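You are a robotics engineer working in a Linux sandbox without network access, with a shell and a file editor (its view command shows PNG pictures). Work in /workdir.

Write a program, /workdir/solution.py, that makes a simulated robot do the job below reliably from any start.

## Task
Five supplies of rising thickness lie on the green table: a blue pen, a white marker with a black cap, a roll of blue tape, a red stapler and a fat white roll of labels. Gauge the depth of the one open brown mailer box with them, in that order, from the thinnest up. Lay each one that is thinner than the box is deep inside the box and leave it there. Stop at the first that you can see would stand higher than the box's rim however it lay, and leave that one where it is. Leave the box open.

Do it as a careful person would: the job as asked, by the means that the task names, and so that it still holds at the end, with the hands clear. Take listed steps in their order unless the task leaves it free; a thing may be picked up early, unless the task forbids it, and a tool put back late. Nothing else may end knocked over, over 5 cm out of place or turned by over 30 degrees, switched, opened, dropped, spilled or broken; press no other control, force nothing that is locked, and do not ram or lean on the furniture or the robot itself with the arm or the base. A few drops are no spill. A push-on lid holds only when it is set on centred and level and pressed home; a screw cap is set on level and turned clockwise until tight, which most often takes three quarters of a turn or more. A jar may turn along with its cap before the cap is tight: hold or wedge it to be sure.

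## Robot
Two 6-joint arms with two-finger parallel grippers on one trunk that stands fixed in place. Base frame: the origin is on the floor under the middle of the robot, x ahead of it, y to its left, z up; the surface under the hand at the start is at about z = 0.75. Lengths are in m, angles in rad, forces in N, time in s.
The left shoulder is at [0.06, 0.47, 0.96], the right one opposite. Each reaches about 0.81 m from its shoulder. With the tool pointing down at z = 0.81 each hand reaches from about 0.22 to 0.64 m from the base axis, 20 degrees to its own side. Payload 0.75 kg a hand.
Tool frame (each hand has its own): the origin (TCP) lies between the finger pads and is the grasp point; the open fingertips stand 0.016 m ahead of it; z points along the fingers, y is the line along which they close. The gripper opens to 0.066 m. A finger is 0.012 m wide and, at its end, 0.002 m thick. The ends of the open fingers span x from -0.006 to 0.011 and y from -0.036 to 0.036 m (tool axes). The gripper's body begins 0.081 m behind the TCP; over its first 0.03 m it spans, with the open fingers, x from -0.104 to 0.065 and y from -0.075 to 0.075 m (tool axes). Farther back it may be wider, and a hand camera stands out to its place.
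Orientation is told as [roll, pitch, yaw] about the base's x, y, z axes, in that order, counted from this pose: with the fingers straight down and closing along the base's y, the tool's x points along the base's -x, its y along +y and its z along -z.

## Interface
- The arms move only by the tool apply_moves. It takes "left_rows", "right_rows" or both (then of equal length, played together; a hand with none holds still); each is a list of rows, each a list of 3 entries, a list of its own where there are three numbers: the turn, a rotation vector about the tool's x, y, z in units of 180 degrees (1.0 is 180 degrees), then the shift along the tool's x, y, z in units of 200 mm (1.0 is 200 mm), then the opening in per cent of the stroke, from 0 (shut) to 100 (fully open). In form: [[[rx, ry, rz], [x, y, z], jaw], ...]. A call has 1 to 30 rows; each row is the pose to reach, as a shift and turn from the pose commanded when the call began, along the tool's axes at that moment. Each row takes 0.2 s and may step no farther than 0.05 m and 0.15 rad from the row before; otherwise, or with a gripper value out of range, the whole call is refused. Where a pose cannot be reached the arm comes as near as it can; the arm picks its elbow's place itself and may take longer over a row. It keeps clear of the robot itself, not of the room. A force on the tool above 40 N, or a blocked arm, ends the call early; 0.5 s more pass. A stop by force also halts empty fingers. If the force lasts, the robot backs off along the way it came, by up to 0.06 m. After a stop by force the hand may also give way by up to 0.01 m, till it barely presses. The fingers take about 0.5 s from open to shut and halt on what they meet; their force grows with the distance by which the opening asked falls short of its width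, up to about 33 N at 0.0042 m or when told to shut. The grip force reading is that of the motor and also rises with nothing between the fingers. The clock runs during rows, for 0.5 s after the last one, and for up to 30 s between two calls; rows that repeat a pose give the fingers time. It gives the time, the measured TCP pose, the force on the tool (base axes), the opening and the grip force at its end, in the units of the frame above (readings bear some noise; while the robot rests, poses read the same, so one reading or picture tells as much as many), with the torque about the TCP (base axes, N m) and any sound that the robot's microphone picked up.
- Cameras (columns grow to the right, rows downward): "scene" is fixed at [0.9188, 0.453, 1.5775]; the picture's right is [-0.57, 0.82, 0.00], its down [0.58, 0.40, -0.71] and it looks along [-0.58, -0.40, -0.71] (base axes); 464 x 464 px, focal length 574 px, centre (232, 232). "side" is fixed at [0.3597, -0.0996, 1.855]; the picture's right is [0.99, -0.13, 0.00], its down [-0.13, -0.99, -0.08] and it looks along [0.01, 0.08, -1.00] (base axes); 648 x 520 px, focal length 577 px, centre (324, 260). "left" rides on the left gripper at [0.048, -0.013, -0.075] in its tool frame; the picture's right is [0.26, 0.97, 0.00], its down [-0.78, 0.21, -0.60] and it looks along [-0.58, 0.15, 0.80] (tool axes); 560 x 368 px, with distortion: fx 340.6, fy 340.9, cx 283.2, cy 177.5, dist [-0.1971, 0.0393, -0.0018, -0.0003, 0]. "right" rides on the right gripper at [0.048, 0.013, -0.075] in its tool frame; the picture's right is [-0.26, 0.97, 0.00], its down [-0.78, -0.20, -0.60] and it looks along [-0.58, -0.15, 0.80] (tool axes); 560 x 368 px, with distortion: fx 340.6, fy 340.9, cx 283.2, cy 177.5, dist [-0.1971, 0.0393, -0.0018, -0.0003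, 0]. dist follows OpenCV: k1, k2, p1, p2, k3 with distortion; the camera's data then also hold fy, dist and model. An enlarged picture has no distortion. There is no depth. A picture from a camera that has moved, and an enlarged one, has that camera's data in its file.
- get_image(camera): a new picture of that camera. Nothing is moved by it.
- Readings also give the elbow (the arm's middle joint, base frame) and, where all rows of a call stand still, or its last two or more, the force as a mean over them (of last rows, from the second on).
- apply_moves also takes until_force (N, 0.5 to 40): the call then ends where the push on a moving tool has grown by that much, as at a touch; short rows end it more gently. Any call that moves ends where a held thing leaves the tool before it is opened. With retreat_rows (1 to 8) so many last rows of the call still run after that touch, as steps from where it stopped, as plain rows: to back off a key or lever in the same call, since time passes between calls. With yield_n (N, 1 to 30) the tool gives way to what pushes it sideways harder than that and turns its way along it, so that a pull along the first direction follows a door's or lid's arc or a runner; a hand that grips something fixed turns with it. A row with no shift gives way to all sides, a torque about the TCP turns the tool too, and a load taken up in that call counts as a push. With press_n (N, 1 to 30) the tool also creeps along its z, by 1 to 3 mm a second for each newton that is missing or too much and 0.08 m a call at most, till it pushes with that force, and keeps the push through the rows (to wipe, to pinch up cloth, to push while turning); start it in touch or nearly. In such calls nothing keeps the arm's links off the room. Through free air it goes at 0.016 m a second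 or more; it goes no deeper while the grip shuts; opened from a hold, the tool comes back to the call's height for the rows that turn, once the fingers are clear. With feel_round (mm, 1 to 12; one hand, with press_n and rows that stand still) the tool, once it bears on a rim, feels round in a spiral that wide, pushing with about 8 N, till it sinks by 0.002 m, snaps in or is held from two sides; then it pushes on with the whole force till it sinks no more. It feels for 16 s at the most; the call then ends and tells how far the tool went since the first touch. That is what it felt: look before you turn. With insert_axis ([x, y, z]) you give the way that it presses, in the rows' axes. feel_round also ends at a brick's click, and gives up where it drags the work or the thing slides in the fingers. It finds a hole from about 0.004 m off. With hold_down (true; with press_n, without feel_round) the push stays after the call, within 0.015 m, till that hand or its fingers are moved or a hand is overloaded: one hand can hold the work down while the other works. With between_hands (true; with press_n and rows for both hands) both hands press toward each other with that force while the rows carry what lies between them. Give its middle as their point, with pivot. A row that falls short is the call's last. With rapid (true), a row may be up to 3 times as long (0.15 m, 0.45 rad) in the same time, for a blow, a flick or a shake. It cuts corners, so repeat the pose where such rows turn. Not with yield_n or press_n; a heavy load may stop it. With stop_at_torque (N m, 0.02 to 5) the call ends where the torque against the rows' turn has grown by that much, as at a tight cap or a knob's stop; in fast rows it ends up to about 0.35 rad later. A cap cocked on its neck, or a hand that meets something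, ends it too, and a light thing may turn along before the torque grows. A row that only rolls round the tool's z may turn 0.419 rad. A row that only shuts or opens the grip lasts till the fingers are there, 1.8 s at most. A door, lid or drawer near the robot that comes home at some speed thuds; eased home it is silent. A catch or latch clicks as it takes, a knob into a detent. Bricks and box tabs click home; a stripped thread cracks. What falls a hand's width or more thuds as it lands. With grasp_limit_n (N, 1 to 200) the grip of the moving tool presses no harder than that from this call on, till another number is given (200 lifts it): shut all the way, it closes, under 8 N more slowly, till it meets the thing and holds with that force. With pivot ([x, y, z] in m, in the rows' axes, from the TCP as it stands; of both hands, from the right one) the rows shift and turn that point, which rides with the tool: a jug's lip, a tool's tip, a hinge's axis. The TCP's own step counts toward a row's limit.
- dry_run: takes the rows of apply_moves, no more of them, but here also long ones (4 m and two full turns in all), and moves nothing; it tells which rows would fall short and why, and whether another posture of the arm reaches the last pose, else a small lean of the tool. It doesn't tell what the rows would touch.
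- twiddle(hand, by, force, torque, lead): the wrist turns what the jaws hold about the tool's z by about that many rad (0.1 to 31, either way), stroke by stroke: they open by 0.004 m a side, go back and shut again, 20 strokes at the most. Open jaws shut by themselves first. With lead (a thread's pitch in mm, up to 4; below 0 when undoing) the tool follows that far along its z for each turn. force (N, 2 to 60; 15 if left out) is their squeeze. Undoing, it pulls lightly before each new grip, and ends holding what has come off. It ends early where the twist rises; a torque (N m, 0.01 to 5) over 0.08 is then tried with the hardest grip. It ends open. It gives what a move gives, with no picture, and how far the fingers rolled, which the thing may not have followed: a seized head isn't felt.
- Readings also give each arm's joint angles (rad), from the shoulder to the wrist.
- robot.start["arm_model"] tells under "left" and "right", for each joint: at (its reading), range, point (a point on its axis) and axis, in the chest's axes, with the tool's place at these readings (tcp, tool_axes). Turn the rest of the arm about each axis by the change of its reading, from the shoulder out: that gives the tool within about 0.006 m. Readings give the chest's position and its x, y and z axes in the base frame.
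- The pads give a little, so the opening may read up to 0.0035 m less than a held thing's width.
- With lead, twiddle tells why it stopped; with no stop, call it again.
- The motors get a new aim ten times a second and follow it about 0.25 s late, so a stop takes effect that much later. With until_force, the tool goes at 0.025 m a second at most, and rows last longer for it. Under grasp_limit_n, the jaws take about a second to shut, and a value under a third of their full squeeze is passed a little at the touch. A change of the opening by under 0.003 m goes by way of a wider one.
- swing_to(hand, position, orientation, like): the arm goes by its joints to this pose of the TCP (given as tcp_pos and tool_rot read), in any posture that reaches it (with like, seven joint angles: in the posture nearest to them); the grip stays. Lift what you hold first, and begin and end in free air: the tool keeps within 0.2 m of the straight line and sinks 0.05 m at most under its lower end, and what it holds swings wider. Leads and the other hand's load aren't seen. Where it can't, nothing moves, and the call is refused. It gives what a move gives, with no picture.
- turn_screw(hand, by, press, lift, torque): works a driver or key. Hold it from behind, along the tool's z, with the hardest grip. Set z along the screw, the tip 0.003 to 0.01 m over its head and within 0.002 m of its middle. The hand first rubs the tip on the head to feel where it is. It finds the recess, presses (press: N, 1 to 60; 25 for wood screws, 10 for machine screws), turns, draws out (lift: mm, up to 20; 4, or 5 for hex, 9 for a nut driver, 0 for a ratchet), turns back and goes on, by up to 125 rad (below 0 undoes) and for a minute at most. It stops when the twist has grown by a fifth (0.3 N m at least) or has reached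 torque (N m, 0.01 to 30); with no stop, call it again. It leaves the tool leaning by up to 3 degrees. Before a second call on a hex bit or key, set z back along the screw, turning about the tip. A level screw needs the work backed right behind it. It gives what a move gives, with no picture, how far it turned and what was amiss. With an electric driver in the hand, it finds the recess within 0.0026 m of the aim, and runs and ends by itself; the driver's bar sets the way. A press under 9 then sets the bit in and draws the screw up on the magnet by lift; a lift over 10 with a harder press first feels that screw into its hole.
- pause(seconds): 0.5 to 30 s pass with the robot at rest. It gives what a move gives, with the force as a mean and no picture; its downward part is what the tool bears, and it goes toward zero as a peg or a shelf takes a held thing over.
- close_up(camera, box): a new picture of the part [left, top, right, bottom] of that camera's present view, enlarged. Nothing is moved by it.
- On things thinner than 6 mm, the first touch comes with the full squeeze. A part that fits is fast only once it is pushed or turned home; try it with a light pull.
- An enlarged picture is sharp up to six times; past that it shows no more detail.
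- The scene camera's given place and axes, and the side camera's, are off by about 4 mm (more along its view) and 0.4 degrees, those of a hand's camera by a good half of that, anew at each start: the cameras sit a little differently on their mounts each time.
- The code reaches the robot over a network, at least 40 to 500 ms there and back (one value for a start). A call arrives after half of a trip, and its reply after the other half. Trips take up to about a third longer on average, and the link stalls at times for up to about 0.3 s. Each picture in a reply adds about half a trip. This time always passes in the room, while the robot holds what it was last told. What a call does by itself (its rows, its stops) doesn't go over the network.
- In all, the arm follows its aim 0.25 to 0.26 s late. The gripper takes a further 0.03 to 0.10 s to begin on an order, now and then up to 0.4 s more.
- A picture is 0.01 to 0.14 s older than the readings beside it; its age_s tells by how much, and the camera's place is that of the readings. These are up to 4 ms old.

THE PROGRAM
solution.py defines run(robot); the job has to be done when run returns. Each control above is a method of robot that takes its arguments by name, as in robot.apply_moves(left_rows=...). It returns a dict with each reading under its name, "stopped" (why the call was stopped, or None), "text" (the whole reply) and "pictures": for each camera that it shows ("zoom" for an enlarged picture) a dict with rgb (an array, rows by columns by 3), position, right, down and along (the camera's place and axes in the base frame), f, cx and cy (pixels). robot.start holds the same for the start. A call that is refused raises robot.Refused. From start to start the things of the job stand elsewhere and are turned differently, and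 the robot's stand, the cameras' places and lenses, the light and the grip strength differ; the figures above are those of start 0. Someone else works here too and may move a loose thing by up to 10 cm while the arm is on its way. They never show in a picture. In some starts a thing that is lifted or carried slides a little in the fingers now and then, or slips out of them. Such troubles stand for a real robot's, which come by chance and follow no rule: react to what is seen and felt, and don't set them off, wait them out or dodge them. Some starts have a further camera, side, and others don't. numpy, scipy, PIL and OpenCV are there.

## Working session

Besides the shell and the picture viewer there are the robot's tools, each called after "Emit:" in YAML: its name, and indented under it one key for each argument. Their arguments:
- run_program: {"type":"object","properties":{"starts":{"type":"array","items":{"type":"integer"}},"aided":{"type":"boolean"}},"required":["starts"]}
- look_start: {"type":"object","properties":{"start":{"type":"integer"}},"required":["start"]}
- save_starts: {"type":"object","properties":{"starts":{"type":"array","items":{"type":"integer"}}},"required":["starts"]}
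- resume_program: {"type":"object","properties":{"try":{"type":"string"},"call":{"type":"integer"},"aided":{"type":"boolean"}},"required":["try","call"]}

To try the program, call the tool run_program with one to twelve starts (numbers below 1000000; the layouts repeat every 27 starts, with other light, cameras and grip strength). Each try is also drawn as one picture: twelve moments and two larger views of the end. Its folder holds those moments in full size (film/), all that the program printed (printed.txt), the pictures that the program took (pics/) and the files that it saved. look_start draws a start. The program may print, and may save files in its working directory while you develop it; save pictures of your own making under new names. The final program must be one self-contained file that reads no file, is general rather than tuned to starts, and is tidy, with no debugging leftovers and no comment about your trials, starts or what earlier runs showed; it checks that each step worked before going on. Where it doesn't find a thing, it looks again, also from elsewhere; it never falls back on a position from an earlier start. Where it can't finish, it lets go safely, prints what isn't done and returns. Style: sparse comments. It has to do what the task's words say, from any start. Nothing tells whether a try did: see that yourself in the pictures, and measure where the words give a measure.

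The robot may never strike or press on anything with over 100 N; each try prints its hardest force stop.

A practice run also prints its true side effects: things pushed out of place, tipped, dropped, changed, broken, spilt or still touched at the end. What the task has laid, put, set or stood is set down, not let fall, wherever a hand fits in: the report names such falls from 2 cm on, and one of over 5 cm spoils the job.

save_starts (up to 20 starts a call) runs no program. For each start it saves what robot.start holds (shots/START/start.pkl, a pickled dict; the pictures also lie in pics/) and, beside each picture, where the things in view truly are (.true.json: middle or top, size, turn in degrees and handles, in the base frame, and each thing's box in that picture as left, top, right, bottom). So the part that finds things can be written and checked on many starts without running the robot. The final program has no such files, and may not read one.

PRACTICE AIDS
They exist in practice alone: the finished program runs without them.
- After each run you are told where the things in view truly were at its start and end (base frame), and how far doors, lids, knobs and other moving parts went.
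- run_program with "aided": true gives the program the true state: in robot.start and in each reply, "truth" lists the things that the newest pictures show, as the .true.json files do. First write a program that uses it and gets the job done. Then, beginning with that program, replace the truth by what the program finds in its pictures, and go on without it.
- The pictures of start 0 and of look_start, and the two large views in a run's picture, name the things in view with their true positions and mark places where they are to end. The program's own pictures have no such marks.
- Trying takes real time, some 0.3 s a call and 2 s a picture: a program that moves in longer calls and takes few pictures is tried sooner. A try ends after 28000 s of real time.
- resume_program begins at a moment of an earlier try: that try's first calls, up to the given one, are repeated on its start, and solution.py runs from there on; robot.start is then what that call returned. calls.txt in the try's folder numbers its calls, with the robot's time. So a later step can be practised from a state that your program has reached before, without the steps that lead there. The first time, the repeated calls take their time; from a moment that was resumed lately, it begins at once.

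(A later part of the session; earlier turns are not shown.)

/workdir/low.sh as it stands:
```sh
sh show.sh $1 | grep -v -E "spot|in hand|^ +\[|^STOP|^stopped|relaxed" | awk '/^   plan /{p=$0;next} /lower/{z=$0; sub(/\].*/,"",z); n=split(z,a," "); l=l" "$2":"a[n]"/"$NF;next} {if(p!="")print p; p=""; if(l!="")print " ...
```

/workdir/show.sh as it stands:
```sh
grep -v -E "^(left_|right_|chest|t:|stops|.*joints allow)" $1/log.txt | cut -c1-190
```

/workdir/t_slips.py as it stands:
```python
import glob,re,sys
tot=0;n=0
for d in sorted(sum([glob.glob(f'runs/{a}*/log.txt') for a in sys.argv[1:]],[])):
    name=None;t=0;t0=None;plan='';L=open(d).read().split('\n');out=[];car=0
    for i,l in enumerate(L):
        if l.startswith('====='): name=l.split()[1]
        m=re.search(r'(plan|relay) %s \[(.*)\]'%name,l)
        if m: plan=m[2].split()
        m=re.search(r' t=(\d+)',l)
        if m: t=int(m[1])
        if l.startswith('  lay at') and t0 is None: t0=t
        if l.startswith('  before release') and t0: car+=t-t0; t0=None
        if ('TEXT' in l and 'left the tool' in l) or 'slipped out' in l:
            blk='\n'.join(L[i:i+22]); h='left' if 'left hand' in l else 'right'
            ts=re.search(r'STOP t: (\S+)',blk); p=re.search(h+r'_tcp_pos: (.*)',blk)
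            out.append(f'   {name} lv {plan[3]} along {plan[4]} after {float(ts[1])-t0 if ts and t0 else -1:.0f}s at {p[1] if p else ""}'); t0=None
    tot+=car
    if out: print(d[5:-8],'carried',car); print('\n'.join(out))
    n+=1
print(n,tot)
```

Emit:
run_program:
  starts: [162,163,164,166,167,168,170,172,174,175,176,177]
  aided: true

```text
start 162: the program ran to its end; ended at 907 s after 345 calls; force stops 0; side effects: stapler tipped; picture: runs/042_start162/film.png
truly, at the start (base frame, m): pen middle [0.272, 0.148, 0.755], turned -168.0 degrees; mailer box top [0.64, -0.015, 0.753], turned 6.0 degrees; marker pen middle [0.267, -0.092, 0.759], turned -151.0 degrees; masking tape middle [0.37, 0.331, 0.762], turned 164.0 degrees; stapler middle [0.278, -0.338, 0.766], turned -23.0 degrees; dust flap middle [0.455, 0.141, 0.981], turned to 0.0 degrees (shut 0.0, open 60.0); mailer box lid middle [0.617, 0.191, 0.97], turned to 112.2 degrees (shut 0.0, open 112.0); front flap middle [0.61, 0.259, 1.148], turned to 90.0 degrees (shut 0.0, open 90.0); stapler arm middle [0.279, -0.339, 0.791], turned to -0.0 degrees (shut 0.0, open 9.0); label roll middle [0.243, -0.45, 0.803], turned -90.0 degrees
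truly, at the end (base frame, m): pen middle [0.624, 0.019, 0.759], turned 42.0 degrees; mailer box top [0.64, -0.014, 0.753], turned 6.0 degrees; marker pen middle [0.668, -0.085, 0.761], turned 49.0 degrees; masking tape middle [0.533, 0.031, 0.765], turned 104.0 degrees; stapler middle [0.567, -0.195, 0.769], turned 12.0 degrees; label roll middle [0.243, -0.45, 0.803], turned -90.0 degrees; dust flap middle [0.455, 0.144, 0.981], turned to 0.4 degrees (shut 0.0, open 60.0)
truly, parts that move: dust flap turns from 0 (shut) to 60 (open) degrees: 0 at the start, 0 to 0.4 on the way, 0.4 at the end; mailer box lid turns from 0 (shut) to 112 (open) degrees: 112.2 at the start, 112.2 to 112.8 on the way, 112.8 at the end; front flap turns from 0 (shut) to 90 (open) degrees: 90 at the start, 0 to 90.1 on the way, 90.1 at the end; stapler arm turns from 0 (shut) to 9 (open) degrees: -0 at the start, -0 to -0 on the way, -0 at the end; dust flap turns from 0 (shut) to 60 (open) degrees: 0 at the start, 0 to 0.3 on the way, 0.3 at the end; dust flap turns from 0 (shut) to 60 (open) degrees: 0 at the start, 0 to 0 on the way, 0 at the end; front flap turns from 0 (shut) to 90 (open) degrees: 0 at the start, 0 to 0 on the way, 0 at the end; front flap turns from 0 (shut) to 90 (open) degrees: 90 at the start, 90 to 90 on the way, 90 at the end
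The box is 80 mm deep: it takes the pen, marker, tape, stapler.
Trying again: the pen is not where it was seen.
Trying again: the right arm halted (stopped in row 11 (right hand): the held thing left the tool; the commanded pose is now the measured one).
Trying again: not found: stapler.
Not done: not in the box: stapler

start 163: the program ran to its end; ended at 418 s after 191 calls; force stops 0; side effects: none; picture: runs/042_start163/film.png
truly, at the start (base frame, m): pen middle [0.285, 0.078, 0.755], turned -77.0 degrees; mailer box top [0.633, -0.056, 0.753], turned -178.0 degrees; marker pen middle [0.33, -0.141, 0.759], turned -107.0 degrees; masking tape middle [0.245, 0.222, 0.762], turned 3.0 degrees; stapler middle [0.36, -0.356, 0.766], turned -50.0 degrees; dust flap middle [0.472, -0.238, 0.981], turned to 0.0 degrees (shut 0.0, open 60.0); mailer box lid middle [0.64, -0.265, 0.97], turned to 112.8 degrees (shut 0.0, open 112.0); front flap middle [0.642, -0.33, 1.148], turned to 82.3 degrees (shut 0.0, open 90.0); stapler arm middle [0.361, -0.357, 0.791], turned to -0.0 degrees (shut 0.0, open 9.0); mailer box middle [0.633, -0.057, 0.792], turned -178.0 degrees; label roll middle [0.245, -0.55, 0.803], turned -90.0 degrees; bagged navy top middle [0.617, 0.327, 0.782], turned -88.0 degrees; dust flap middle [0.806, -0.228, 0.981], turned to 0.0 degrees (shut 0.0, open 60.0)
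truly, at the end (base frame, m): pen middle [0.614, -0.109, 0.757], turned -153.0 degrees; marker pen middle [0.552, 0.014, 0.762], turned -161.0 degrees; masking tape middle [0.647, -0.124, 0.772], turned 77.0 degrees; stapler middle [0.577, -0.042, 0.769], turned -163.0 degrees; dust flap middle [0.471, -0.24, 0.98], turned to 0.8 degrees (shut 0.0, open 60.0); label roll middle [0.245, -0.55, 0.803], turned -90.0 degrees
truly, parts that move: dust flap turns from 0 (shut) to 60 (open) degrees: 0 at the start, 0 to 0.2 on the way, 0.2 at the end; mailer box lid turns from 0 (shut) to 112 (open) degrees: 112.8 at the start, 112.8 to 113.6 on the way, 113.6 at the end; front flap turns from 0 (shut) to 90 (open) degrees: 82.3 at the start, 0 to 82.4 on the way, 0 at the end; stapler arm turns from 0 (shut) to 9 (open) degrees: -0 at the start, -0 to 3.2 on the way, -0 at the end; dust flap turns from 0 (shut) to 60 (open) degrees: 0 at the start, 0 to 0 on the way, 0 at the end; dust flap turns from 0 (shut) to 60 (open) degrees: 0 at the start, 0 to 0.8 on the way, 0.8 at the end; mailer box lid turns from 0 (shut) to 112 (open) degrees: 112.8 at the start, 112.8 to 113.2 on the way, 113.2 at the end; front flap turns from 0 (shut) to 90 (open) degrees: 0 at the start, 0 to 0 on the way, 0 at the end
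The box is 80 mm deep: it takes the pen, marker, tape, stapler.
Done.

start 164: the program ran to its end; ended at 422 s after 219 calls; force stops 0; side effects: none; picture: runs/042_start164/film.png
truly, at the start (base frame, m): pen middle [0.287, 0.113, 0.755], turned 132.0 degrees; mailer box top [0.647, 0.04, 0.753], turned -177.0 degrees; marker pen middle [0.378, -0.029, 0.759], turned 71.0 degrees; masking tape middle [0.345, 0.346, 0.762], turned 124.0 degrees; stapler middle [0.362, -0.303, 0.766], turned 165.0 degrees; dust flap middle [0.489, -0.144, 0.981], turned to 0.0 degrees (shut 0.0, open 60.0); stapler arm middle [0.361, -0.303, 0.791], turned to -0.0 degrees (shut 0.0, open 9.0); mailer box lid middle [0.658, -0.167, 0.97], turned to 112.2 degrees (shut 0.0, open 112.0); front flap middle [0.661, -0.235, 1.148], turned to 90.0 degrees (shut 0.0, open 90.0); label roll middle [0.273, -0.45, 0.803], turned -90.0 degrees
truly, at the end (base frame, m): pen middle [0.632, 0.029, 0.759], turned 139.0 degrees; mailer box top [0.647, 0.04, 0.753], turned -177.0 degrees; marker pen middle [0.562, -0.036, 0.761], turned 163.0 degrees; masking tape middle [0.663, 0.104, 0.765], turned 72.0 degrees; stapler middle [0.541, 0.089, 0.769], turned -101.0 degrees; label roll middle [0.273, -0.45, 0.803], turned -90.0 degrees; dust flap middle [0.489, -0.144, 0.981], turned to 0.1 degrees (shut 0.0, open 60.0)
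truly, parts that move: dust flap turns from 0 (shut) to 60 (open) degrees: 0 at the start, 0 to 0.1 on the way, 0.1 at the end; stapler arm turns from 0 (shut) to 9 (open) degrees: -0 at the start, -0 to 9 on the way, -0 at the end; mailer box lid turns from 0 (shut) to 112 (open) degrees: 112.2 at the start, 112.2 to 112.4 on the way, 112.4 at the end; front flap turns from 0 (shut) to 90 (open) degrees: 90 at the start, 0 to 90 on the way, 90 at the end; dust flap turns from 0 (shut) to 60 (open) degrees: 0 at the start, 0 to 0.1 on the way, 0.1 at the end; dust flap turns from 0 (shut) to 60 (open) degrees: 0 at the start, 0 to 0 on the way, 0 at the end; front flap turns from 0 (shut) to 90 (open) degrees: 90 at the start, 90 to 90 on the way, 90 at the end; front flap turns from 0 (shut) to 90 (open) degrees: 0 at the start, 0 to 0 on the way, 0 at the end
The box is 79 mm deep: it takes the pen, marker, tape, stapler.
Done.

start 166: the program ran to its end; ended at 386 s after 175 calls; force stops 0; side effects: marker was dropped, not set down; picture: runs/042_start166/film.png
truly, at the start (base frame, m): pen middle [0.334, 0.108, 0.755], turned -26.0 degrees; mailer box top [0.662, 0.122, 0.753], turned -176.0 degrees; marker pen middle [0.282, -0.042, 0.759], turned 149.0 degrees; masking tape middle [0.306, 0.3, 0.762], turned 111.0 degrees; stapler middle [0.297, -0.21, 0.766], turned -156.0 degrees; dust flap middle [0.507, -0.064, 0.981], turned to 0.0 degrees (shut 0.0, open 60.0); stapler arm middle [0.296, -0.211, 0.791], turned to -0.0 degrees (shut 0.0, open 9.0); mailer box middle [0.662, 0.121, 0.792], turned -176.0 degrees; mailer box lid middle [0.676, -0.085, 0.97], turned to 112.2 degrees (shut 0.0, open 112.0); label roll middle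 [0.356, -0.35, 0.803], turned -90.0 degrees; front flap middle [0.68, -0.153, 1.148], turned to 90.0 degrees (shut 0.0, open 90.0); bagged navy top middle [0.617, 0.527, 0.782], turned -88.0 degrees
truly, at the end (base frame, m): pen middle [0.585, 0.216, 0.758], turned -13.0 degrees; mailer box top [0.663, 0.121, 0.753], turned -176.0 degrees; marker pen middle [0.705, 0.004, 0.761], turned 19.0 degrees; masking tape middle [0.73, 0.208, 0.765], turned -148.0 degrees; stapler middle [0.658, 0.11, 0.769], turned 147.0 degrees; label roll middle [0.356, -0.35, 0.803], turned -90.0 degrees
truly, parts that move: dust flap turns from 0 (shut) to 60 (open) degrees: 0 at the start, 0 to 0.2 on the way, 0.2 at the end; stapler arm turns from 0 (shut) to 9 (open) degrees: -0 at the start, -0 to 0.5 on the way, -0 at the end; mailer box lid turns from 0 (shut) to 112 (open) degrees: 112.2 at the start, 112.2 to 112.7 on the way, 112.7 at the end; front flap turns from 0 (shut) to 90 (open) degrees: 90 at the start, 0 to 90 on the way, 0 at the end; dust flap turns from 0 (shut) to 60 (open) degrees: 0 at the start, 0 to 0.2 on the way, 0.2 at the end; dust flap turns from 0 (shut) to 60 (open) degrees: 0 at the start, 0 to 0.2 on the way, 0.2 at the end; front flap turns from 0 (shut) to 90 (open) degrees: 0 at the start, 0 to 0 on the way, 0 at the end; front flap turns from 0 (shut) to 90 (open) degrees: 90 at the start, 90 to 90 on the way, 90 at the end
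The box is 80 mm deep: it takes the pen, marker, tape, stapler.
Trying again: the left arm halted (stopped in row 29 (left hand): the held thing left the tool; the commanded pose is now the measured one).
Done.

start 167: the program ran to its end; ended at 348 s after 178 calls; force stops 0; side effects: none; picture: runs/042_start167/film.png
truly, at the start (base frame, m): pen middle [0.309, 0.099, 0.755], turned 63.0 degrees; mailer box top [0.637, 0.051, 0.753], turned -119.0 degrees; marker pen middle [0.322, -0.153, 0.759], turned -42.0 degrees; masking tape middle [0.32, 0.279, 0.762], turned -126.0 degrees; stapler middle [0.403, -0.289, 0.766], turned 172.0 degrees; stapler arm middle [0.402, -0.289, 0.791], turned to -0.0 degrees (shut 0.0, open 9.0); label roll middle [0.302, -0.4, 0.803], turned -90.0 degrees; dust flap middle [0.711, -0.18, 0.981], turned to 0.0 degrees (shut 0.0, open 60.0); mailer box middle [0.638, 0.05, 0.792], turned -119.0 degrees
truly, at the end (base frame, m): pen middle [0.621, 0.039, 0.758], turned 161.0 degrees; mailer box top [0.637, 0.051, 0.753], turned -119.0 degrees; marker pen middle [0.676, 0.139, 0.762], turned -22.0 degrees; masking tape middle [0.578, -0.025, 0.765], turned -13.0 degrees; stapler middle [0.62, 0.093, 0.769], turned 158.0 degrees; label roll middle [0.302, -0.4, 0.803], turned -90.0 degrees
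truly, parts that move: stapler arm turns from 0 (shut) to 9 (open) degrees: -0 at the start, -0 to 0.7 on the way, -0 at the end; dust flap turns from 0 (shut) to 60 (open) degrees: 0 at the start, 0 to 0.2 on the way, 0.2 at the end; mailer box lid turns from 0 (shut) to 112 (open) degrees: 112.2 at the start, 112.2 to 112.4 on the way, 112.4 at the end; dust flap turns from 0 (shut) to 60 (open) degrees: 0 at the start, 0 to 0.2 on the way, 0.2 at the end; dust flap turns from 0 (shut) to 60 (open) degrees: 0 at the start, 0 to 0.1 on the way, 0.1 at the end; front flap turns from 0 (shut) to 90 (open) degrees: 0 at the start, 0 to 0 on the way, 0 at the end; front flap turns from 0 (shut) to 90 (open) degrees: 90 at the start, 90 to 90 on the way, 90 at the end; front flap turns from 0 (shut) to 90 (open) degrees: 0 at the start, 0 to 0 on the way, 0 at the end
The box is 79 mm deep: it takes the pen, marker, tape, stapler.
Done.

start 168: the program ran to its end; ended at 348 s after 180 calls; force stops 0; side effects: none; picture: runs/042_start168/film.png
truly, at the start (base frame, m): pen middle [0.302, 0.006, 0.755], turned 104.0 degrees; mailer box top [0.6, -0.036, 0.753], turned -1.0 degrees; marker pen middle [0.277, -0.154, 0.759], turned -180.0 degrees; masking tape middle [0.381, 0.314, 0.762], turned -148.0 degrees; stapler middle [0.371, -0.307, 0.766], turned -156.0 degrees; dust flap middle [0.437, 0.143, 0.981], turned to 0.0 degrees (shut 0.0, open 60.0); stapler arm middle [0.37, -0.308, 0.791], turned to -0.0 degrees (shut 0.0, open 9.0); mailer box lid middle [0.605, 0.171, 0.97], turned to 112.2 degrees (shut 0.0, open 112.0); label roll middle [0.368, -0.45, 0.803], turned -90.0 degrees; mailer box middle [0.6, -0.035, 0.792],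 turned -1.0 degrees; front flap middle [0.606, 0.239, 1.148], turned to 90.0 degrees (shut 0.0, open 90.0); bagged grey top middle [0.579, -0.441, 0.783], turned -91.0 degrees; bagged light blue top middle [0.579, -0.472, 0.798], turned -88.0 degrees; bagged black top middle [0.607, -0.434, 0.764], turned -92.0 degrees; bagged rainbow top middle [0.635, -0.512, 0.815], turned -93.0 degrees; dust flap middle [0.771, 0.135, 0.981], turned to 0.0 degrees (shut 0.0, open 60.0)
truly, at the end (base frame, m): pen middle [0.533, -0.022, 0.758], turned -44.0 degrees; mailer box top [0.6, -0.036, 0.753], turned -1.0 degrees; marker pen middle [0.655, -0.076, 0.762], turned 55.0 degrees; masking tape middle [0.594, 0.023, 0.765], turned -160.0 degrees; stapler middle [0.519, -0.083, 0.769], turned -47.0 degrees; dust flap middle [0.437, 0.144, 0.981], turned to 0.2 degrees (shut 0.0, open 60.0); label roll middle [0.368, -0.45, 0.803], turned -90.0 degrees
truly, parts that move: dust flap turns from 0 (shut) to 60 (open) degrees: 0 at the start, 0 to 0.2 on the way, 0.2 at the end; stapler arm turns from 0 (shut) to 9 (open) degrees: -0 at the start, -0 to -0 on the way, -0 at the end; mailer box lid turns from 0 (shut) to 112 (open) degrees: 112.2 at the start, 112.2 to 112.4 on the way, 112.4 at the end; front flap turns from 0 (shut) to 90 (open) degrees: 90 at the start, 0 to 90 on the way, 0 at the end; dust flap turns from 0 (shut) to 60 (open) degrees: 0 at the start, 0 to 0 on the way, 0 at the end; dust flap turns from 0 (shut) to 60 (open) degrees: 0 at the start, 0 to 0.2 on the way, 0.2 at the end; front flap turns from 0 (shut) to 90 (open) degrees: 90 at the start, 90 to 90 on the way, 90 at the end; front flap turns from 0 (shut) to 90 (open) degrees: 0 at the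 start, 0 to 0 on the way, 0 at the end
The box is 80 mm deep: it takes the pen, marker, tape, stapler.
Done.

start 170: the program ran to its end; ended at 462 s after 222 calls; force stops 1, the hardest at 40 N; side effects: none; picture: runs/042_start170/film.png
truly, at the start (base frame, m): pen middle [0.278, 0.147, 0.755], turned -21.0 degrees; mailer box top [0.599, -0.016, 0.753], turned 0.0 degrees; marker pen middle [0.337, -0.067, 0.759], turned -84.0 degrees; masking tape middle [0.331, 0.318, 0.762], turned 39.0 degrees; stapler middle [0.296, -0.245, 0.766], turned -148.0 degrees; dust flap middle [0.432, 0.159, 0.981], turned to 0.0 degrees (shut 0.0, open 60.0); stapler arm middle [0.295, -0.246, 0.791], turned to -0.0 degrees (shut 0.0, open 9.0); mailer box lid middle [0.599, 0.191, 0.97], turned to 112.2 degrees (shut 0.0, open 112.0); front flap middle [0.599, 0.259, 1.148], turned to 90.0 degrees (shut 0.0, open 90.0); mailer box middle [0.599, -0.015, 0.792], turned 0.0 degrees; label roll middle [0.269, -0.45, 0.803], turned -90.0 degrees; dust flap middle [0.766, 0.159, 0.981], turned to 0.0 degrees (shut 0.0, open 60.0); bagged grey top middle [0.579, -0.441, 0.783], turned -91.0 degrees
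truly, at the end (base frame, m): pen middle [0.609, -0.055, 0.757], turned -122.0 degrees; mailer box top [0.599, -0.016, 0.753], turned 0.0 degrees; marker pen middle [0.563, 0.064, 0.763], turned 168.0 degrees; masking tape middle [0.678, -0.07, 0.765], turned 175.0 degrees; stapler middle [0.546, -0.062, 0.769], turned -120.0 degrees; label roll middle [0.269, -0.45, 0.803], turned -90.0 degrees; dust flap middle [0.432, 0.16, 0.981], turned to 0.1 degrees (shut 0.0, open 60.0)
truly, parts that move: dust flap turns from 0 (shut) to 60 (open) degrees: 0 at the start, 0 to 0 on the way, 0 at the end; stapler arm turns from 0 (shut) to 9 (open) degrees: -0 at the start, -0 to 1.2 on the way, -0 at the end; mailer box lid turns from 0 (shut) to 112 (open) degrees: 112.2 at the start, 112.2 to 112.2 on the way, 112.2 at the end; front flap turns from 0 (shut) to 90 (open) degrees: 90 at the start, 0 to 90 on the way, 90 at the end; dust flap turns from 0 (shut) to 60 (open) degrees: 0 at the start, 0 to 0.1 on the way, 0.1 at the end; dust flap turns from 0 (shut) to 60 (open) degrees: 0 at the start, 0 to 0.1 on the way, 0.1 at the end; front flap turns from 0 (shut) to 90 (open) degrees: 0 at the start, 0 to 0 on the way, 0 at the end; front flap turns from 0 (shut) to 90 (open) degrees: 90 at the start, 90 to 90 on the way, 90 at the end
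The box is 79 mm deep: it takes the pen, marker, tape, stapler.
Done.

start 172: the program ran to its end; ended at 380 s after 179 calls; force stops 0; side effects: none; picture: runs/042_start172/film.png
truly, at the start (base frame, m): pen middle [0.355, -0.025, 0.755], turned -79.0 degrees; mailer box top [0.665, -0.145, 0.753], turned -94.0 degrees; marker pen middle [0.295, -0.197, 0.759], turned 32.0 degrees; masking tape middle [0.426, 0.233, 0.762], turned 108.0 degrees; stapler middle [0.306, -0.371, 0.766], turned 115.0 degrees; stapler arm middle [0.305, -0.37, 0.791], turned to -0.0 degrees (shut 0.0, open 9.0); mailer box middle [0.666, -0.145, 0.792], turned -94.0 degrees; bagged navy top middle [0.667, 0.277, 0.782], turned -88.0 degrees
truly, at the end (base frame, m): pen middle [0.726, -0.215, 0.757], turned -126.0 degrees; mailer box top [0.665, -0.145, 0.753], turned -94.0 degrees; marker pen middle [0.609, -0.239, 0.762], turned 179.0 degrees; masking tape middle [0.627, -0.056, 0.765], turned -38.0 degrees; stapler middle [0.622, -0.17, 0.769], turned -180.0 degrees
truly, parts that move: stapler arm turns from 0 (shut) to 9 (open) degrees: -0 at the start, -0 to 0.4 on the way, -0 at the end; mailer box lid turns from 0 (shut) to 112 (open) degrees: 112.2 at the start, 112.2 to 112.2 on the way, 112.2 at the end; dust flap turns from 0 (shut) to 60 (open) degrees: 0 at the start, 0 to 0.1 on the way, 0.1 at the end; dust flap turns from 0 (shut) to 60 (open) degrees: 0 at the start, 0 to 0.1 on the way, 0.1 at the end; front flap turns from 0 (shut) to 90 (open) degrees: 0 at the start, 0 to 0 on the way, 0 at the end; front flap turns from 0 (shut) to 90 (open) degrees: 90 at the start, 90 to 90 on the way, 90 at the end; mailer box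 lid turns from 0 (shut) to 112 (open) degrees: -0 at the start, -0 to -0 on the way, -0 at the end; dust flap turns from 0 (shut) to 60 (open) degrees: 0 at the start, 0 to 0 on the way, 0 at the end
The box is 80 mm deep: it takes the pen, marker, tape, stapler.
Done.

start 174: the program ran to its end; ended at 347 s after 155 calls; force stops 0; side effects: none; picture: runs/042_start174/film.png
truly, at the start (base frame, m): pen middle [0.268, 0.098, 0.755], turned -133.0 degrees; mailer box top [0.597, 0.003, 0.753], turned -124.0 degrees; marker pen middle [0.284, -0.059, 0.759], turned -158.0 degrees; masking tape middle [0.313, 0.33, 0.762], turned -163.0 degrees; stapler middle [0.28, -0.199, 0.766], turned 107.0 degrees; stapler arm middle [0.28, -0.198, 0.791], turned to -0.0 degrees (shut 0.0, open 9.0); dust flap middle [0.65, -0.233, 0.981], turned to 0.0 degrees (shut 0.0, open 60.0); bagged navy top middle [0.617, 0.427, 0.782], turned -88.0 degrees; mailer box middle [0.598, 0.002, 0.792], turned -124.0 degrees; label roll middle [0.233, -0.45, 0.803], turned -90.0 degrees; bagged checked shirt middle [0.672, 0.441, 0.763], turned -89.0 degrees; mailer box lid middle [0.77, -0.112, 0.97], turned to 112.2 degrees (shut 0.0, open 112.0)
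truly, at the end (base frame, m): pen middle [0.484, -0.01, 0.759], turned -152.0 degrees; mailer box top [0.597, 0.003, 0.753], turned -124.0 degrees; marker pen middle [0.658, -0.101, 0.763], turned -112.0 degrees; masking tape middle [0.595, 0.093, 0.765], turned 18.0 degrees; stapler middle [0.592, -0.035, 0.769], turned 22.0 degrees; label roll middle [0.233, -0.45, 0.803], turned -90.0 degrees
truly, parts that move: stapler arm turns from 0 (shut) to 9 (open) degrees: -0 at the start, -0 to 0.6 on the way, -0 at the end; dust flap turns from 0 (shut) to 60 (open) degrees: 0 at the start, 0 to 0.4 on the way, 0.4 at the end; mailer box lid turns from 0 (shut) to 112 (open) degrees: 112.2 at the start, 112.2 to 112.8 on the way, 112.8 at the end; dust flap turns from 0 (shut) to 60 (open) degrees: 0 at the start, 0 to 0 on the way, 0 at the end; dust flap turns from 0 (shut) to 60 (open) degrees: 0 at the start, 0 to 0 on the way, 0 at the end; front flap turns from 0 (shut) to 90 (open) degrees: 0 at the start, 0 to 0 on the way, 0 at the end; mailer box lid turns from 0 (shut) to 112 (open) degrees: 112.2 at the start, 112.2 to 112.2 on the way, 112.2 at the end; mailer box lid turns from 0 (shut) to 112 (open) degrees: -0 at the start, -0 to -0 on the way, -0 at the end
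The box is 79 mm deep: it takes the pen, marker, tape, stapler.
Trying again: the tape is not where it was seen.
Done.

start 175: the program ran to its end; ended at 294 s after 146 calls; force stops 0; side effects: none; picture: runs/042_start175/film.png
truly, at the start (base frame, m): pen middle [0.34, 0.0, 0.755], turned -96.0 degrees; mailer box top [0.55, -0.018, 0.753], turned -85.0 degrees; marker pen middle [0.244, -0.05, 0.759], turned -117.0 degrees; masking tape middle [0.366, 0.359, 0.762], turned -55.0 degrees; stapler middle [0.257, -0.278, 0.766], turned 161.0 degrees; stapler arm middle [0.256, -0.278, 0.791], turned to -0.0 degrees (shut 0.0, open 9.0); mailer box middle [0.551, -0.018, 0.792], turned -85.0 degrees; dust flap middle [0.709, 0.165, 0.981], turned to 0.0 degrees (shut 0.0, open 60.0); label roll middle [0.271, -0.45, 0.803], turned -90.0 degrees; mailer box lid middle [0.756, 0.002, 0.97], turned to 112.2 degrees (shut 0.0, open 112.0); dust flap middle [0.741, -0.168, 0.981], turned to 0.0 degrees (shut 0.0, open 60.0)
truly, at the end (base frame, m): pen middle [0.639, -0.046, 0.757], turned -89.0 degrees; mailer box top [0.547, -0.017, 0.753], turned -85.0 degrees; marker pen middle [0.559, -0.048, 0.762], turned -36.0 degrees; masking tape middle [0.542, 0.07, 0.765], turned -129.0 degrees; stapler middle [0.5, -0.092, 0.769], turned -32.0 degrees; label roll middle [0.271, -0.45, 0.803], turned -90.0 degrees
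truly, parts that move: stapler arm turns from 0 (shut) to 9 (open) degrees: -0 at the start, -0 to -0 on the way, -0 at the end; dust flap turns from 0 (shut) to 60 (open) degrees: 0 at the start, 0 to 0.1 on the way, 0.1 at the end; mailer box lid turns from 0 (shut) to 112 (open) degrees: 112.2 at the start, 112.2 to 113.2 on the way, 113.2 at the end; dust flap turns from 0 (shut) to 60 (open) degrees: 0 at the start, 0 to 0.1 on the way, 0.1 at the end; dust flap turns from 0 (shut) to 60 (open) degrees: 0 at the start, 0 to 0.2 on the way, 0.2 at the end; front flap turns from 0 (shut) to 90 (open) degrees: 0 at the start, 0 to 0 on the way, 0 at the end; front flap turns from 0 (shut) to 90 (open) degrees: 90 at the start, 90 to 90 on the way, 90 at the end; mailer box lid turns from 0 (shut) to 112 (open) degrees: 112.2 at the start, 112.2 to 112.2 on the way, 112.2 at the end
The box is 81 mm deep: it takes the pen, marker, tape, stapler.
Done.

start 176: the program ran to its end; ended at 455 s after 193 calls; force stops 0; side effects: none; picture: runs/042_start176/film.png
truly, at the start (base frame, m): pen middle [0.325, 0.082, 0.755], turned 130.0 degrees; mailer box top [0.623, 0.059, 0.753], turned 163.0 degrees; marker pen middle [0.279, -0.075, 0.759], turned -31.0 degrees; masking tape middle [0.289, 0.373, 0.762], turned 21.0 degrees; stapler middle [0.374, -0.289, 0.766], turned 167.0 degrees; dust flap middle [0.412, -0.06, 0.981], turned to 0.0 degrees (shut 0.0, open 60.0); stapler arm middle [0.373, -0.289, 0.791], turned to -0.0 degrees (shut 0.0, open 9.0); mailer box lid middle [0.562, -0.139, 0.97], turned to 112.2 degrees (shut 0.0, open 112.0); front flap middle [0.543, -0.204, 1.148], turned to 90.0 degrees (shut 0.0, open 90.0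); label roll middle [0.32, -0.399, 0.803], turned -90.0 degrees; mailer box middle [0.623, 0.058, 0.792], turned 163.0 degrees; bagged grey top middle [0.579, -0.341, 0.783], turned -91.0 degrees
truly, at the end (base frame, m): pen middle [0.591, 0.171, 0.758], turned 171.0 degrees; mailer box top [0.623, 0.059, 0.753], turned 163.0 degrees; marker pen middle [0.564, 0.013, 0.762], turned -34.0 degrees; masking tape middle [0.711, 0.114, 0.765], turned 90.0 degrees; stapler middle [0.605, 0.085, 0.769], turned -44.0 degrees; label roll middle [0.32, -0.399, 0.803], turned -90.0 degrees; dust flap middle [0.412, -0.06, 0.981], turned to 0.2 degrees (shut 0.0, open 60.0)
truly, parts that move: dust flap turns from 0 (shut) to 60 (open) degrees: 0 at the start, 0 to 0.2 on the way, 0.2 at the end; stapler arm turns from 0 (shut) to 9 (open) degrees: -0 at the start, -0 to -0 on the way, -0 at the end; mailer box lid turns from 0 (shut) to 112 (open) degrees: 112.2 at the start, 112.2 to 112.3 on the way, 112.3 at the end; front flap turns from 0 (shut) to 90 (open) degrees: 90 at the start, 0 to 90 on the way, 0 at the end; dust flap turns from 0 (shut) to 60 (open) degrees: 0 at the start, 0 to 0.2 on the way, 0.2 at the end; dust flap turns from 0 (shut) to 60 (open) degrees: 0 at the start, 0 to 0.1 on the way, 0.1 at the end; front flap turns from 0 (shut) to 90 (open) degrees: 0 at the start, 0 to 0 on the way, 0 at the end; front flap turns from 0 (shut) to 90 (open) degrees: 90 at the start, 90 to 90 on the way, 90 at the end
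The box is 80 mm deep: it takes the pen, marker, tape, stapler.
Trying again: the pen is not where it was seen.
Done.

start 177: the program ran to its end; ended at 327 s after 156 calls; force stops 1, the hardest at 40 N; side effects: none; picture: runs/042_start177/film.png
truly, at the start (base frame, m): pen middle [0.308, 0.038, 0.755], turned 130.0 degrees; mailer box top [0.54, -0.078, 0.753], turned -90.0 degrees; marker pen middle [0.3, -0.155, 0.759], turned 179.0 degrees; masking tape middle [0.454, 0.336, 0.762], turned 74.0 degrees; stapler middle [0.422, -0.341, 0.766], turned 147.0 degrees; stapler arm middle [0.421, -0.34, 0.791], turned to -0.0 degrees (shut 0.0, open 9.0); mailer box middle [0.541, -0.078, 0.792], turned -90.0 degrees; dust flap middle [0.717, -0.244, 0.981], turned to 0.0 degrees (shut 0.0, open 60.0); label roll middle [0.325, -0.5, 0.803], turned -90.0 degrees; mailer box lid middle [0.747, -0.076, 0.97], turned to 112.2 degrees (shut 0.0, open 112.0); dust flap middle [0.714, 0.091, 0.981], turned to 0.0 degrees (shut 0.0, open 60.0)
truly, at the end (base frame, m): pen middle [0.603, -0.133, 0.758], turned -108.0 degrees; mailer box top [0.54, -0.078, 0.753], turned -90.0 degrees; marker pen middle [0.497, -0.166, 0.762], turned 141.0 degrees; masking tape middle [0.472, 0.007, 0.765], turned -147.0 degrees; stapler middle [0.573, -0.053, 0.769], turned 63.0 degrees; label roll middle [0.325, -0.5, 0.803], turned -90.0 degrees
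truly, parts that move: stapler arm turns from 0 (shut) to 9 (open) degrees: -0 at the start, -0 to -0 on the way, -0 at the end; dust flap turns from 0 (shut) to 60 (open) degrees: 0 at the start, 0 to 0.2 on the way, 0.2 at the end; mailer box lid turns from 0 (shut) to 112 (open) degrees: 112.2 at the start, 112.2 to 112.8 on the way, 112.8 at the end; dust flap turns from 0 (shut) to 60 (open) degrees: 0 at the start, 0 to 0.2 on the way, 0.2 at the end; dust flap turns from 0 (shut) to 60 (open) degrees: 0 at the start, 0 to 0.3 on the way, 0.3 at the end; front flap turns from 0 (shut) to 90 (open) degrees: 90 at the start, 90 to 90 on the way, 90 at the end; front flap turns from 0 (shut) to 90 (open) degrees: 0 at the start, 0 to 0 on the way, 0 at the end; front flap turns from 0 (shut) to 90 (open) degrees: 90 at the start, 90 to 90 on the way, 90 at the end
The box is 80 mm deep: it takes the pen, marker, tape, stapler.
Trying again: the tape is not where it was seen.
Done.
```

```bash
cd /workdir; python t_slips.py 040 041 042; sh low.sh runs/042_start166 | sed -n '/===== marker/,/===== tape/p' | cut -c1-150; sh low.sh runs/042_start162 | sed -n '/===== stapler/,$p' | head -22 | cut -c1-150; ls runs/042_start162/*.pkl | sed 's/.*\///' | tr '\n' ' ' | cut -c500-1100
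```

```text
040_start155 carried 283
   marker lv 0. along 0.014 after -1s at 
040_start158 carried 165
   pen lv 0. along 0.015 after 11s at [0.3444, 0.0213, 0.8552]
042_start162 carried 154
   stapler lv 0.273 along 0.03 after 10s at [0.5004, -0.2273, 0.9538]
042_start166 carried 122
   marker lv 0. along 0.01 after 21s at [0.6147, 0.141, 0.879]
26 5840
===== marker
go left room [  28.   33.   85. 1012. ends [ 28. 124. len 969 s e [-0.24  2.14
box [0.664 0.124 [183.4 112.2 0.0801 0.53 False | err [2. 2. -0.6 lid 112.3
   plan marker [ 0.252 -1.    -0.93   0.     0.01  -0.139  0.     0.001  0.055  0.044 -3.059 -0.272 -0.765 1.15
go left room [  46.   40.   59. 1012. ends [124.  58. len 900 s e [1.03 0.74
  follow marker [11.8  6.7 -2.  -3.4 0.53 0.56 | err [10.  3. -3 tilt 0 z [0.75, 0.768
   lower 14:11.8/5.0 11:8.1/4.7 8:4.6/4.8 5:2./4.7 2:-2.2/3.9
  width 0.0155 short -2.2
  lay at [0.634 0.041 0.333 0.753 sink 0.013
go left room [37. 37. 60. 40. ends [63. 47. len 705 s e [0.72 1.31
   TEXT 60 heard: thud
   TEXT 60 stopped in row 29 (left hand): the held thing left the tool; the commanded pose is now the measured one
heard: thud
Trying again: the left arm halted (stopped in row 29 (left hand): the held thing left the tool; the commanded pose is now the measured one).
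go left room [  42.  108.  111. 1012. ends [ 52. 124. len 855 s e [-0.24  2.14
box [0.663 0.125 [183.6 112.8 0.0799 0.54 False | err [1. 3. -0.4 lid 112.3
   plan marker [ 0.609  0.359  0.452  0.     0.006  0.454  0.     0.133  0.058  0.042  0.297 -0.202  0.785 2.08
   relay marker [-0.785  0.    -0.051  0.    -0.045 -0.8    0.     0.25  -0.008  0.046  1.592  0.     0.    47.36
   plan marker [-0.691  0.62  -0.327  0.     0.043  0.496  0.    -0.116  0.16   0.071 -0.593 -0.068 -0.798 25.48
   relay marker [ 0.44   0.    -0.254  0.     0.004 -0.546  0.    -0.25  -0.009  0.139 -1.656  0.     0.    81.22
   plan marker [ 0.759  0.185  0.516  0.     0.005  0.473  0.     0.016  0.057  0.042  0.26  -0.186  0.769 49.44
   relay marker [-0.837  0.    -0.968  0.    -0.045 -0.8    0.     0.25  -0.011 -0.03   1.574  0.     0.    47.36
===== tape
===== stapler
go right room [  33.   41.   73. 1012. ends [ 33. 124. len 975 s e [-0.24  2.14
box [ 0.637 -0.023 [  6.7 111.5 0.08 0.61 False | err [-3. -8. 0.7 lid 112.5
   plan stapler [-0.282  1.    -0.633  0.155  0.001 -0.488  0.    -0.058 -0.058 -0.049  0.661 -0.006 -0.08  2.47
   relay stapler [-0.635  0.     0.335 -0.365  0.03   0.761  0.    -0.15  -0.005 -0.314 -0.949  0.     0.    3.25
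   plan stapler [-0.245 -0.103  0.789  0.273  0.03   0.757  0.    -0.15  -0.046 -0.036 -2.539 -0.069  0.045 4.54
go right room [  93.   46.   52. 1012. ends [124. 123. len 915 s e [0.57 1.66
  follow stapler [ 1.6  6.8 -0.1  9.7 0.51 0.81 | err [-3.  2. 2 tilt 0 z [0.75, 0.782
   lower 14:14.5/-6.9 11:11.6/6.3 8:8.1/4.8 5:5.2/6.4 2:2./5.1 -1:-1.4/5.0
  width 0.0337 short -1.4
  lay at [ 0.649 -0.02  -2.425  0.753 sink 0.005
go right room [53. 49. 60. 40. ends [57. 84. len 657 s e [0.94 0.73
   TEXT 209 stopped in row 11 (right hand): the held thing left the tool; the commanded pose is now the measured one
Trying again: the right arm halted (stopped in row 11 (right hand): the held thing left the tool; the commanded pose is now the measured one).
go right room [ 103.  139.   86. 1012. ends [108. 124. len 837 s e [-0.24  2.14
box [ 0.635 -0.021 [  6.5 112.  0.0794 0.52 False | err [-5. -7. 0.5 lid 112.8
  search {'stapler'} [ 0.29 -0.33  0.75 right
go right room [ 124.  173.   94. 1012. ends [124. 172. len 735 s e [0.18 1.53
  search {'stapler'} [ 0.56 -0.24  0.75 right
go right room [ 171.  173.   94. 1012. ends [172. 176. len 300 s e [0.53 0.94
  search {'stapler'} [0.5  0.51 0.75 left
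go right room [ 116.  177.   95. 1012. ends [176. 124. len 900 s e [-0.24  2.14
_left.pkl r134_side.pkl r135_scene.pkl r136_left.pkl r147_left.pkl r151_left.pkl r154_side.pkl r155_scene.pkl r157_right.pkl r167_right.pkl r173_side.pkl r174_scene.pkl r175_right.pkl r186_right.pkl r190_right.pkl r194_side.pkl r195_scene.pkl r197_right.pkl r207_right.pkl r213_side.pkl r214_scene.pkl r216_right.pkl r218_right.pkl r221_left.pkl r224_left.pkl r228_right.pkl r230_right.pkl r232_right.pkl r234_right.pkl r237_left.pkl r239_left.pkl r241_left.pkl r244_right.pkl r247_right.pkl r251_right.pkl r254_right.pkl r258_left.pkl r262_right.pkl r264_right.pkl r267_left.pkl r269_left.pkl r271_si
```

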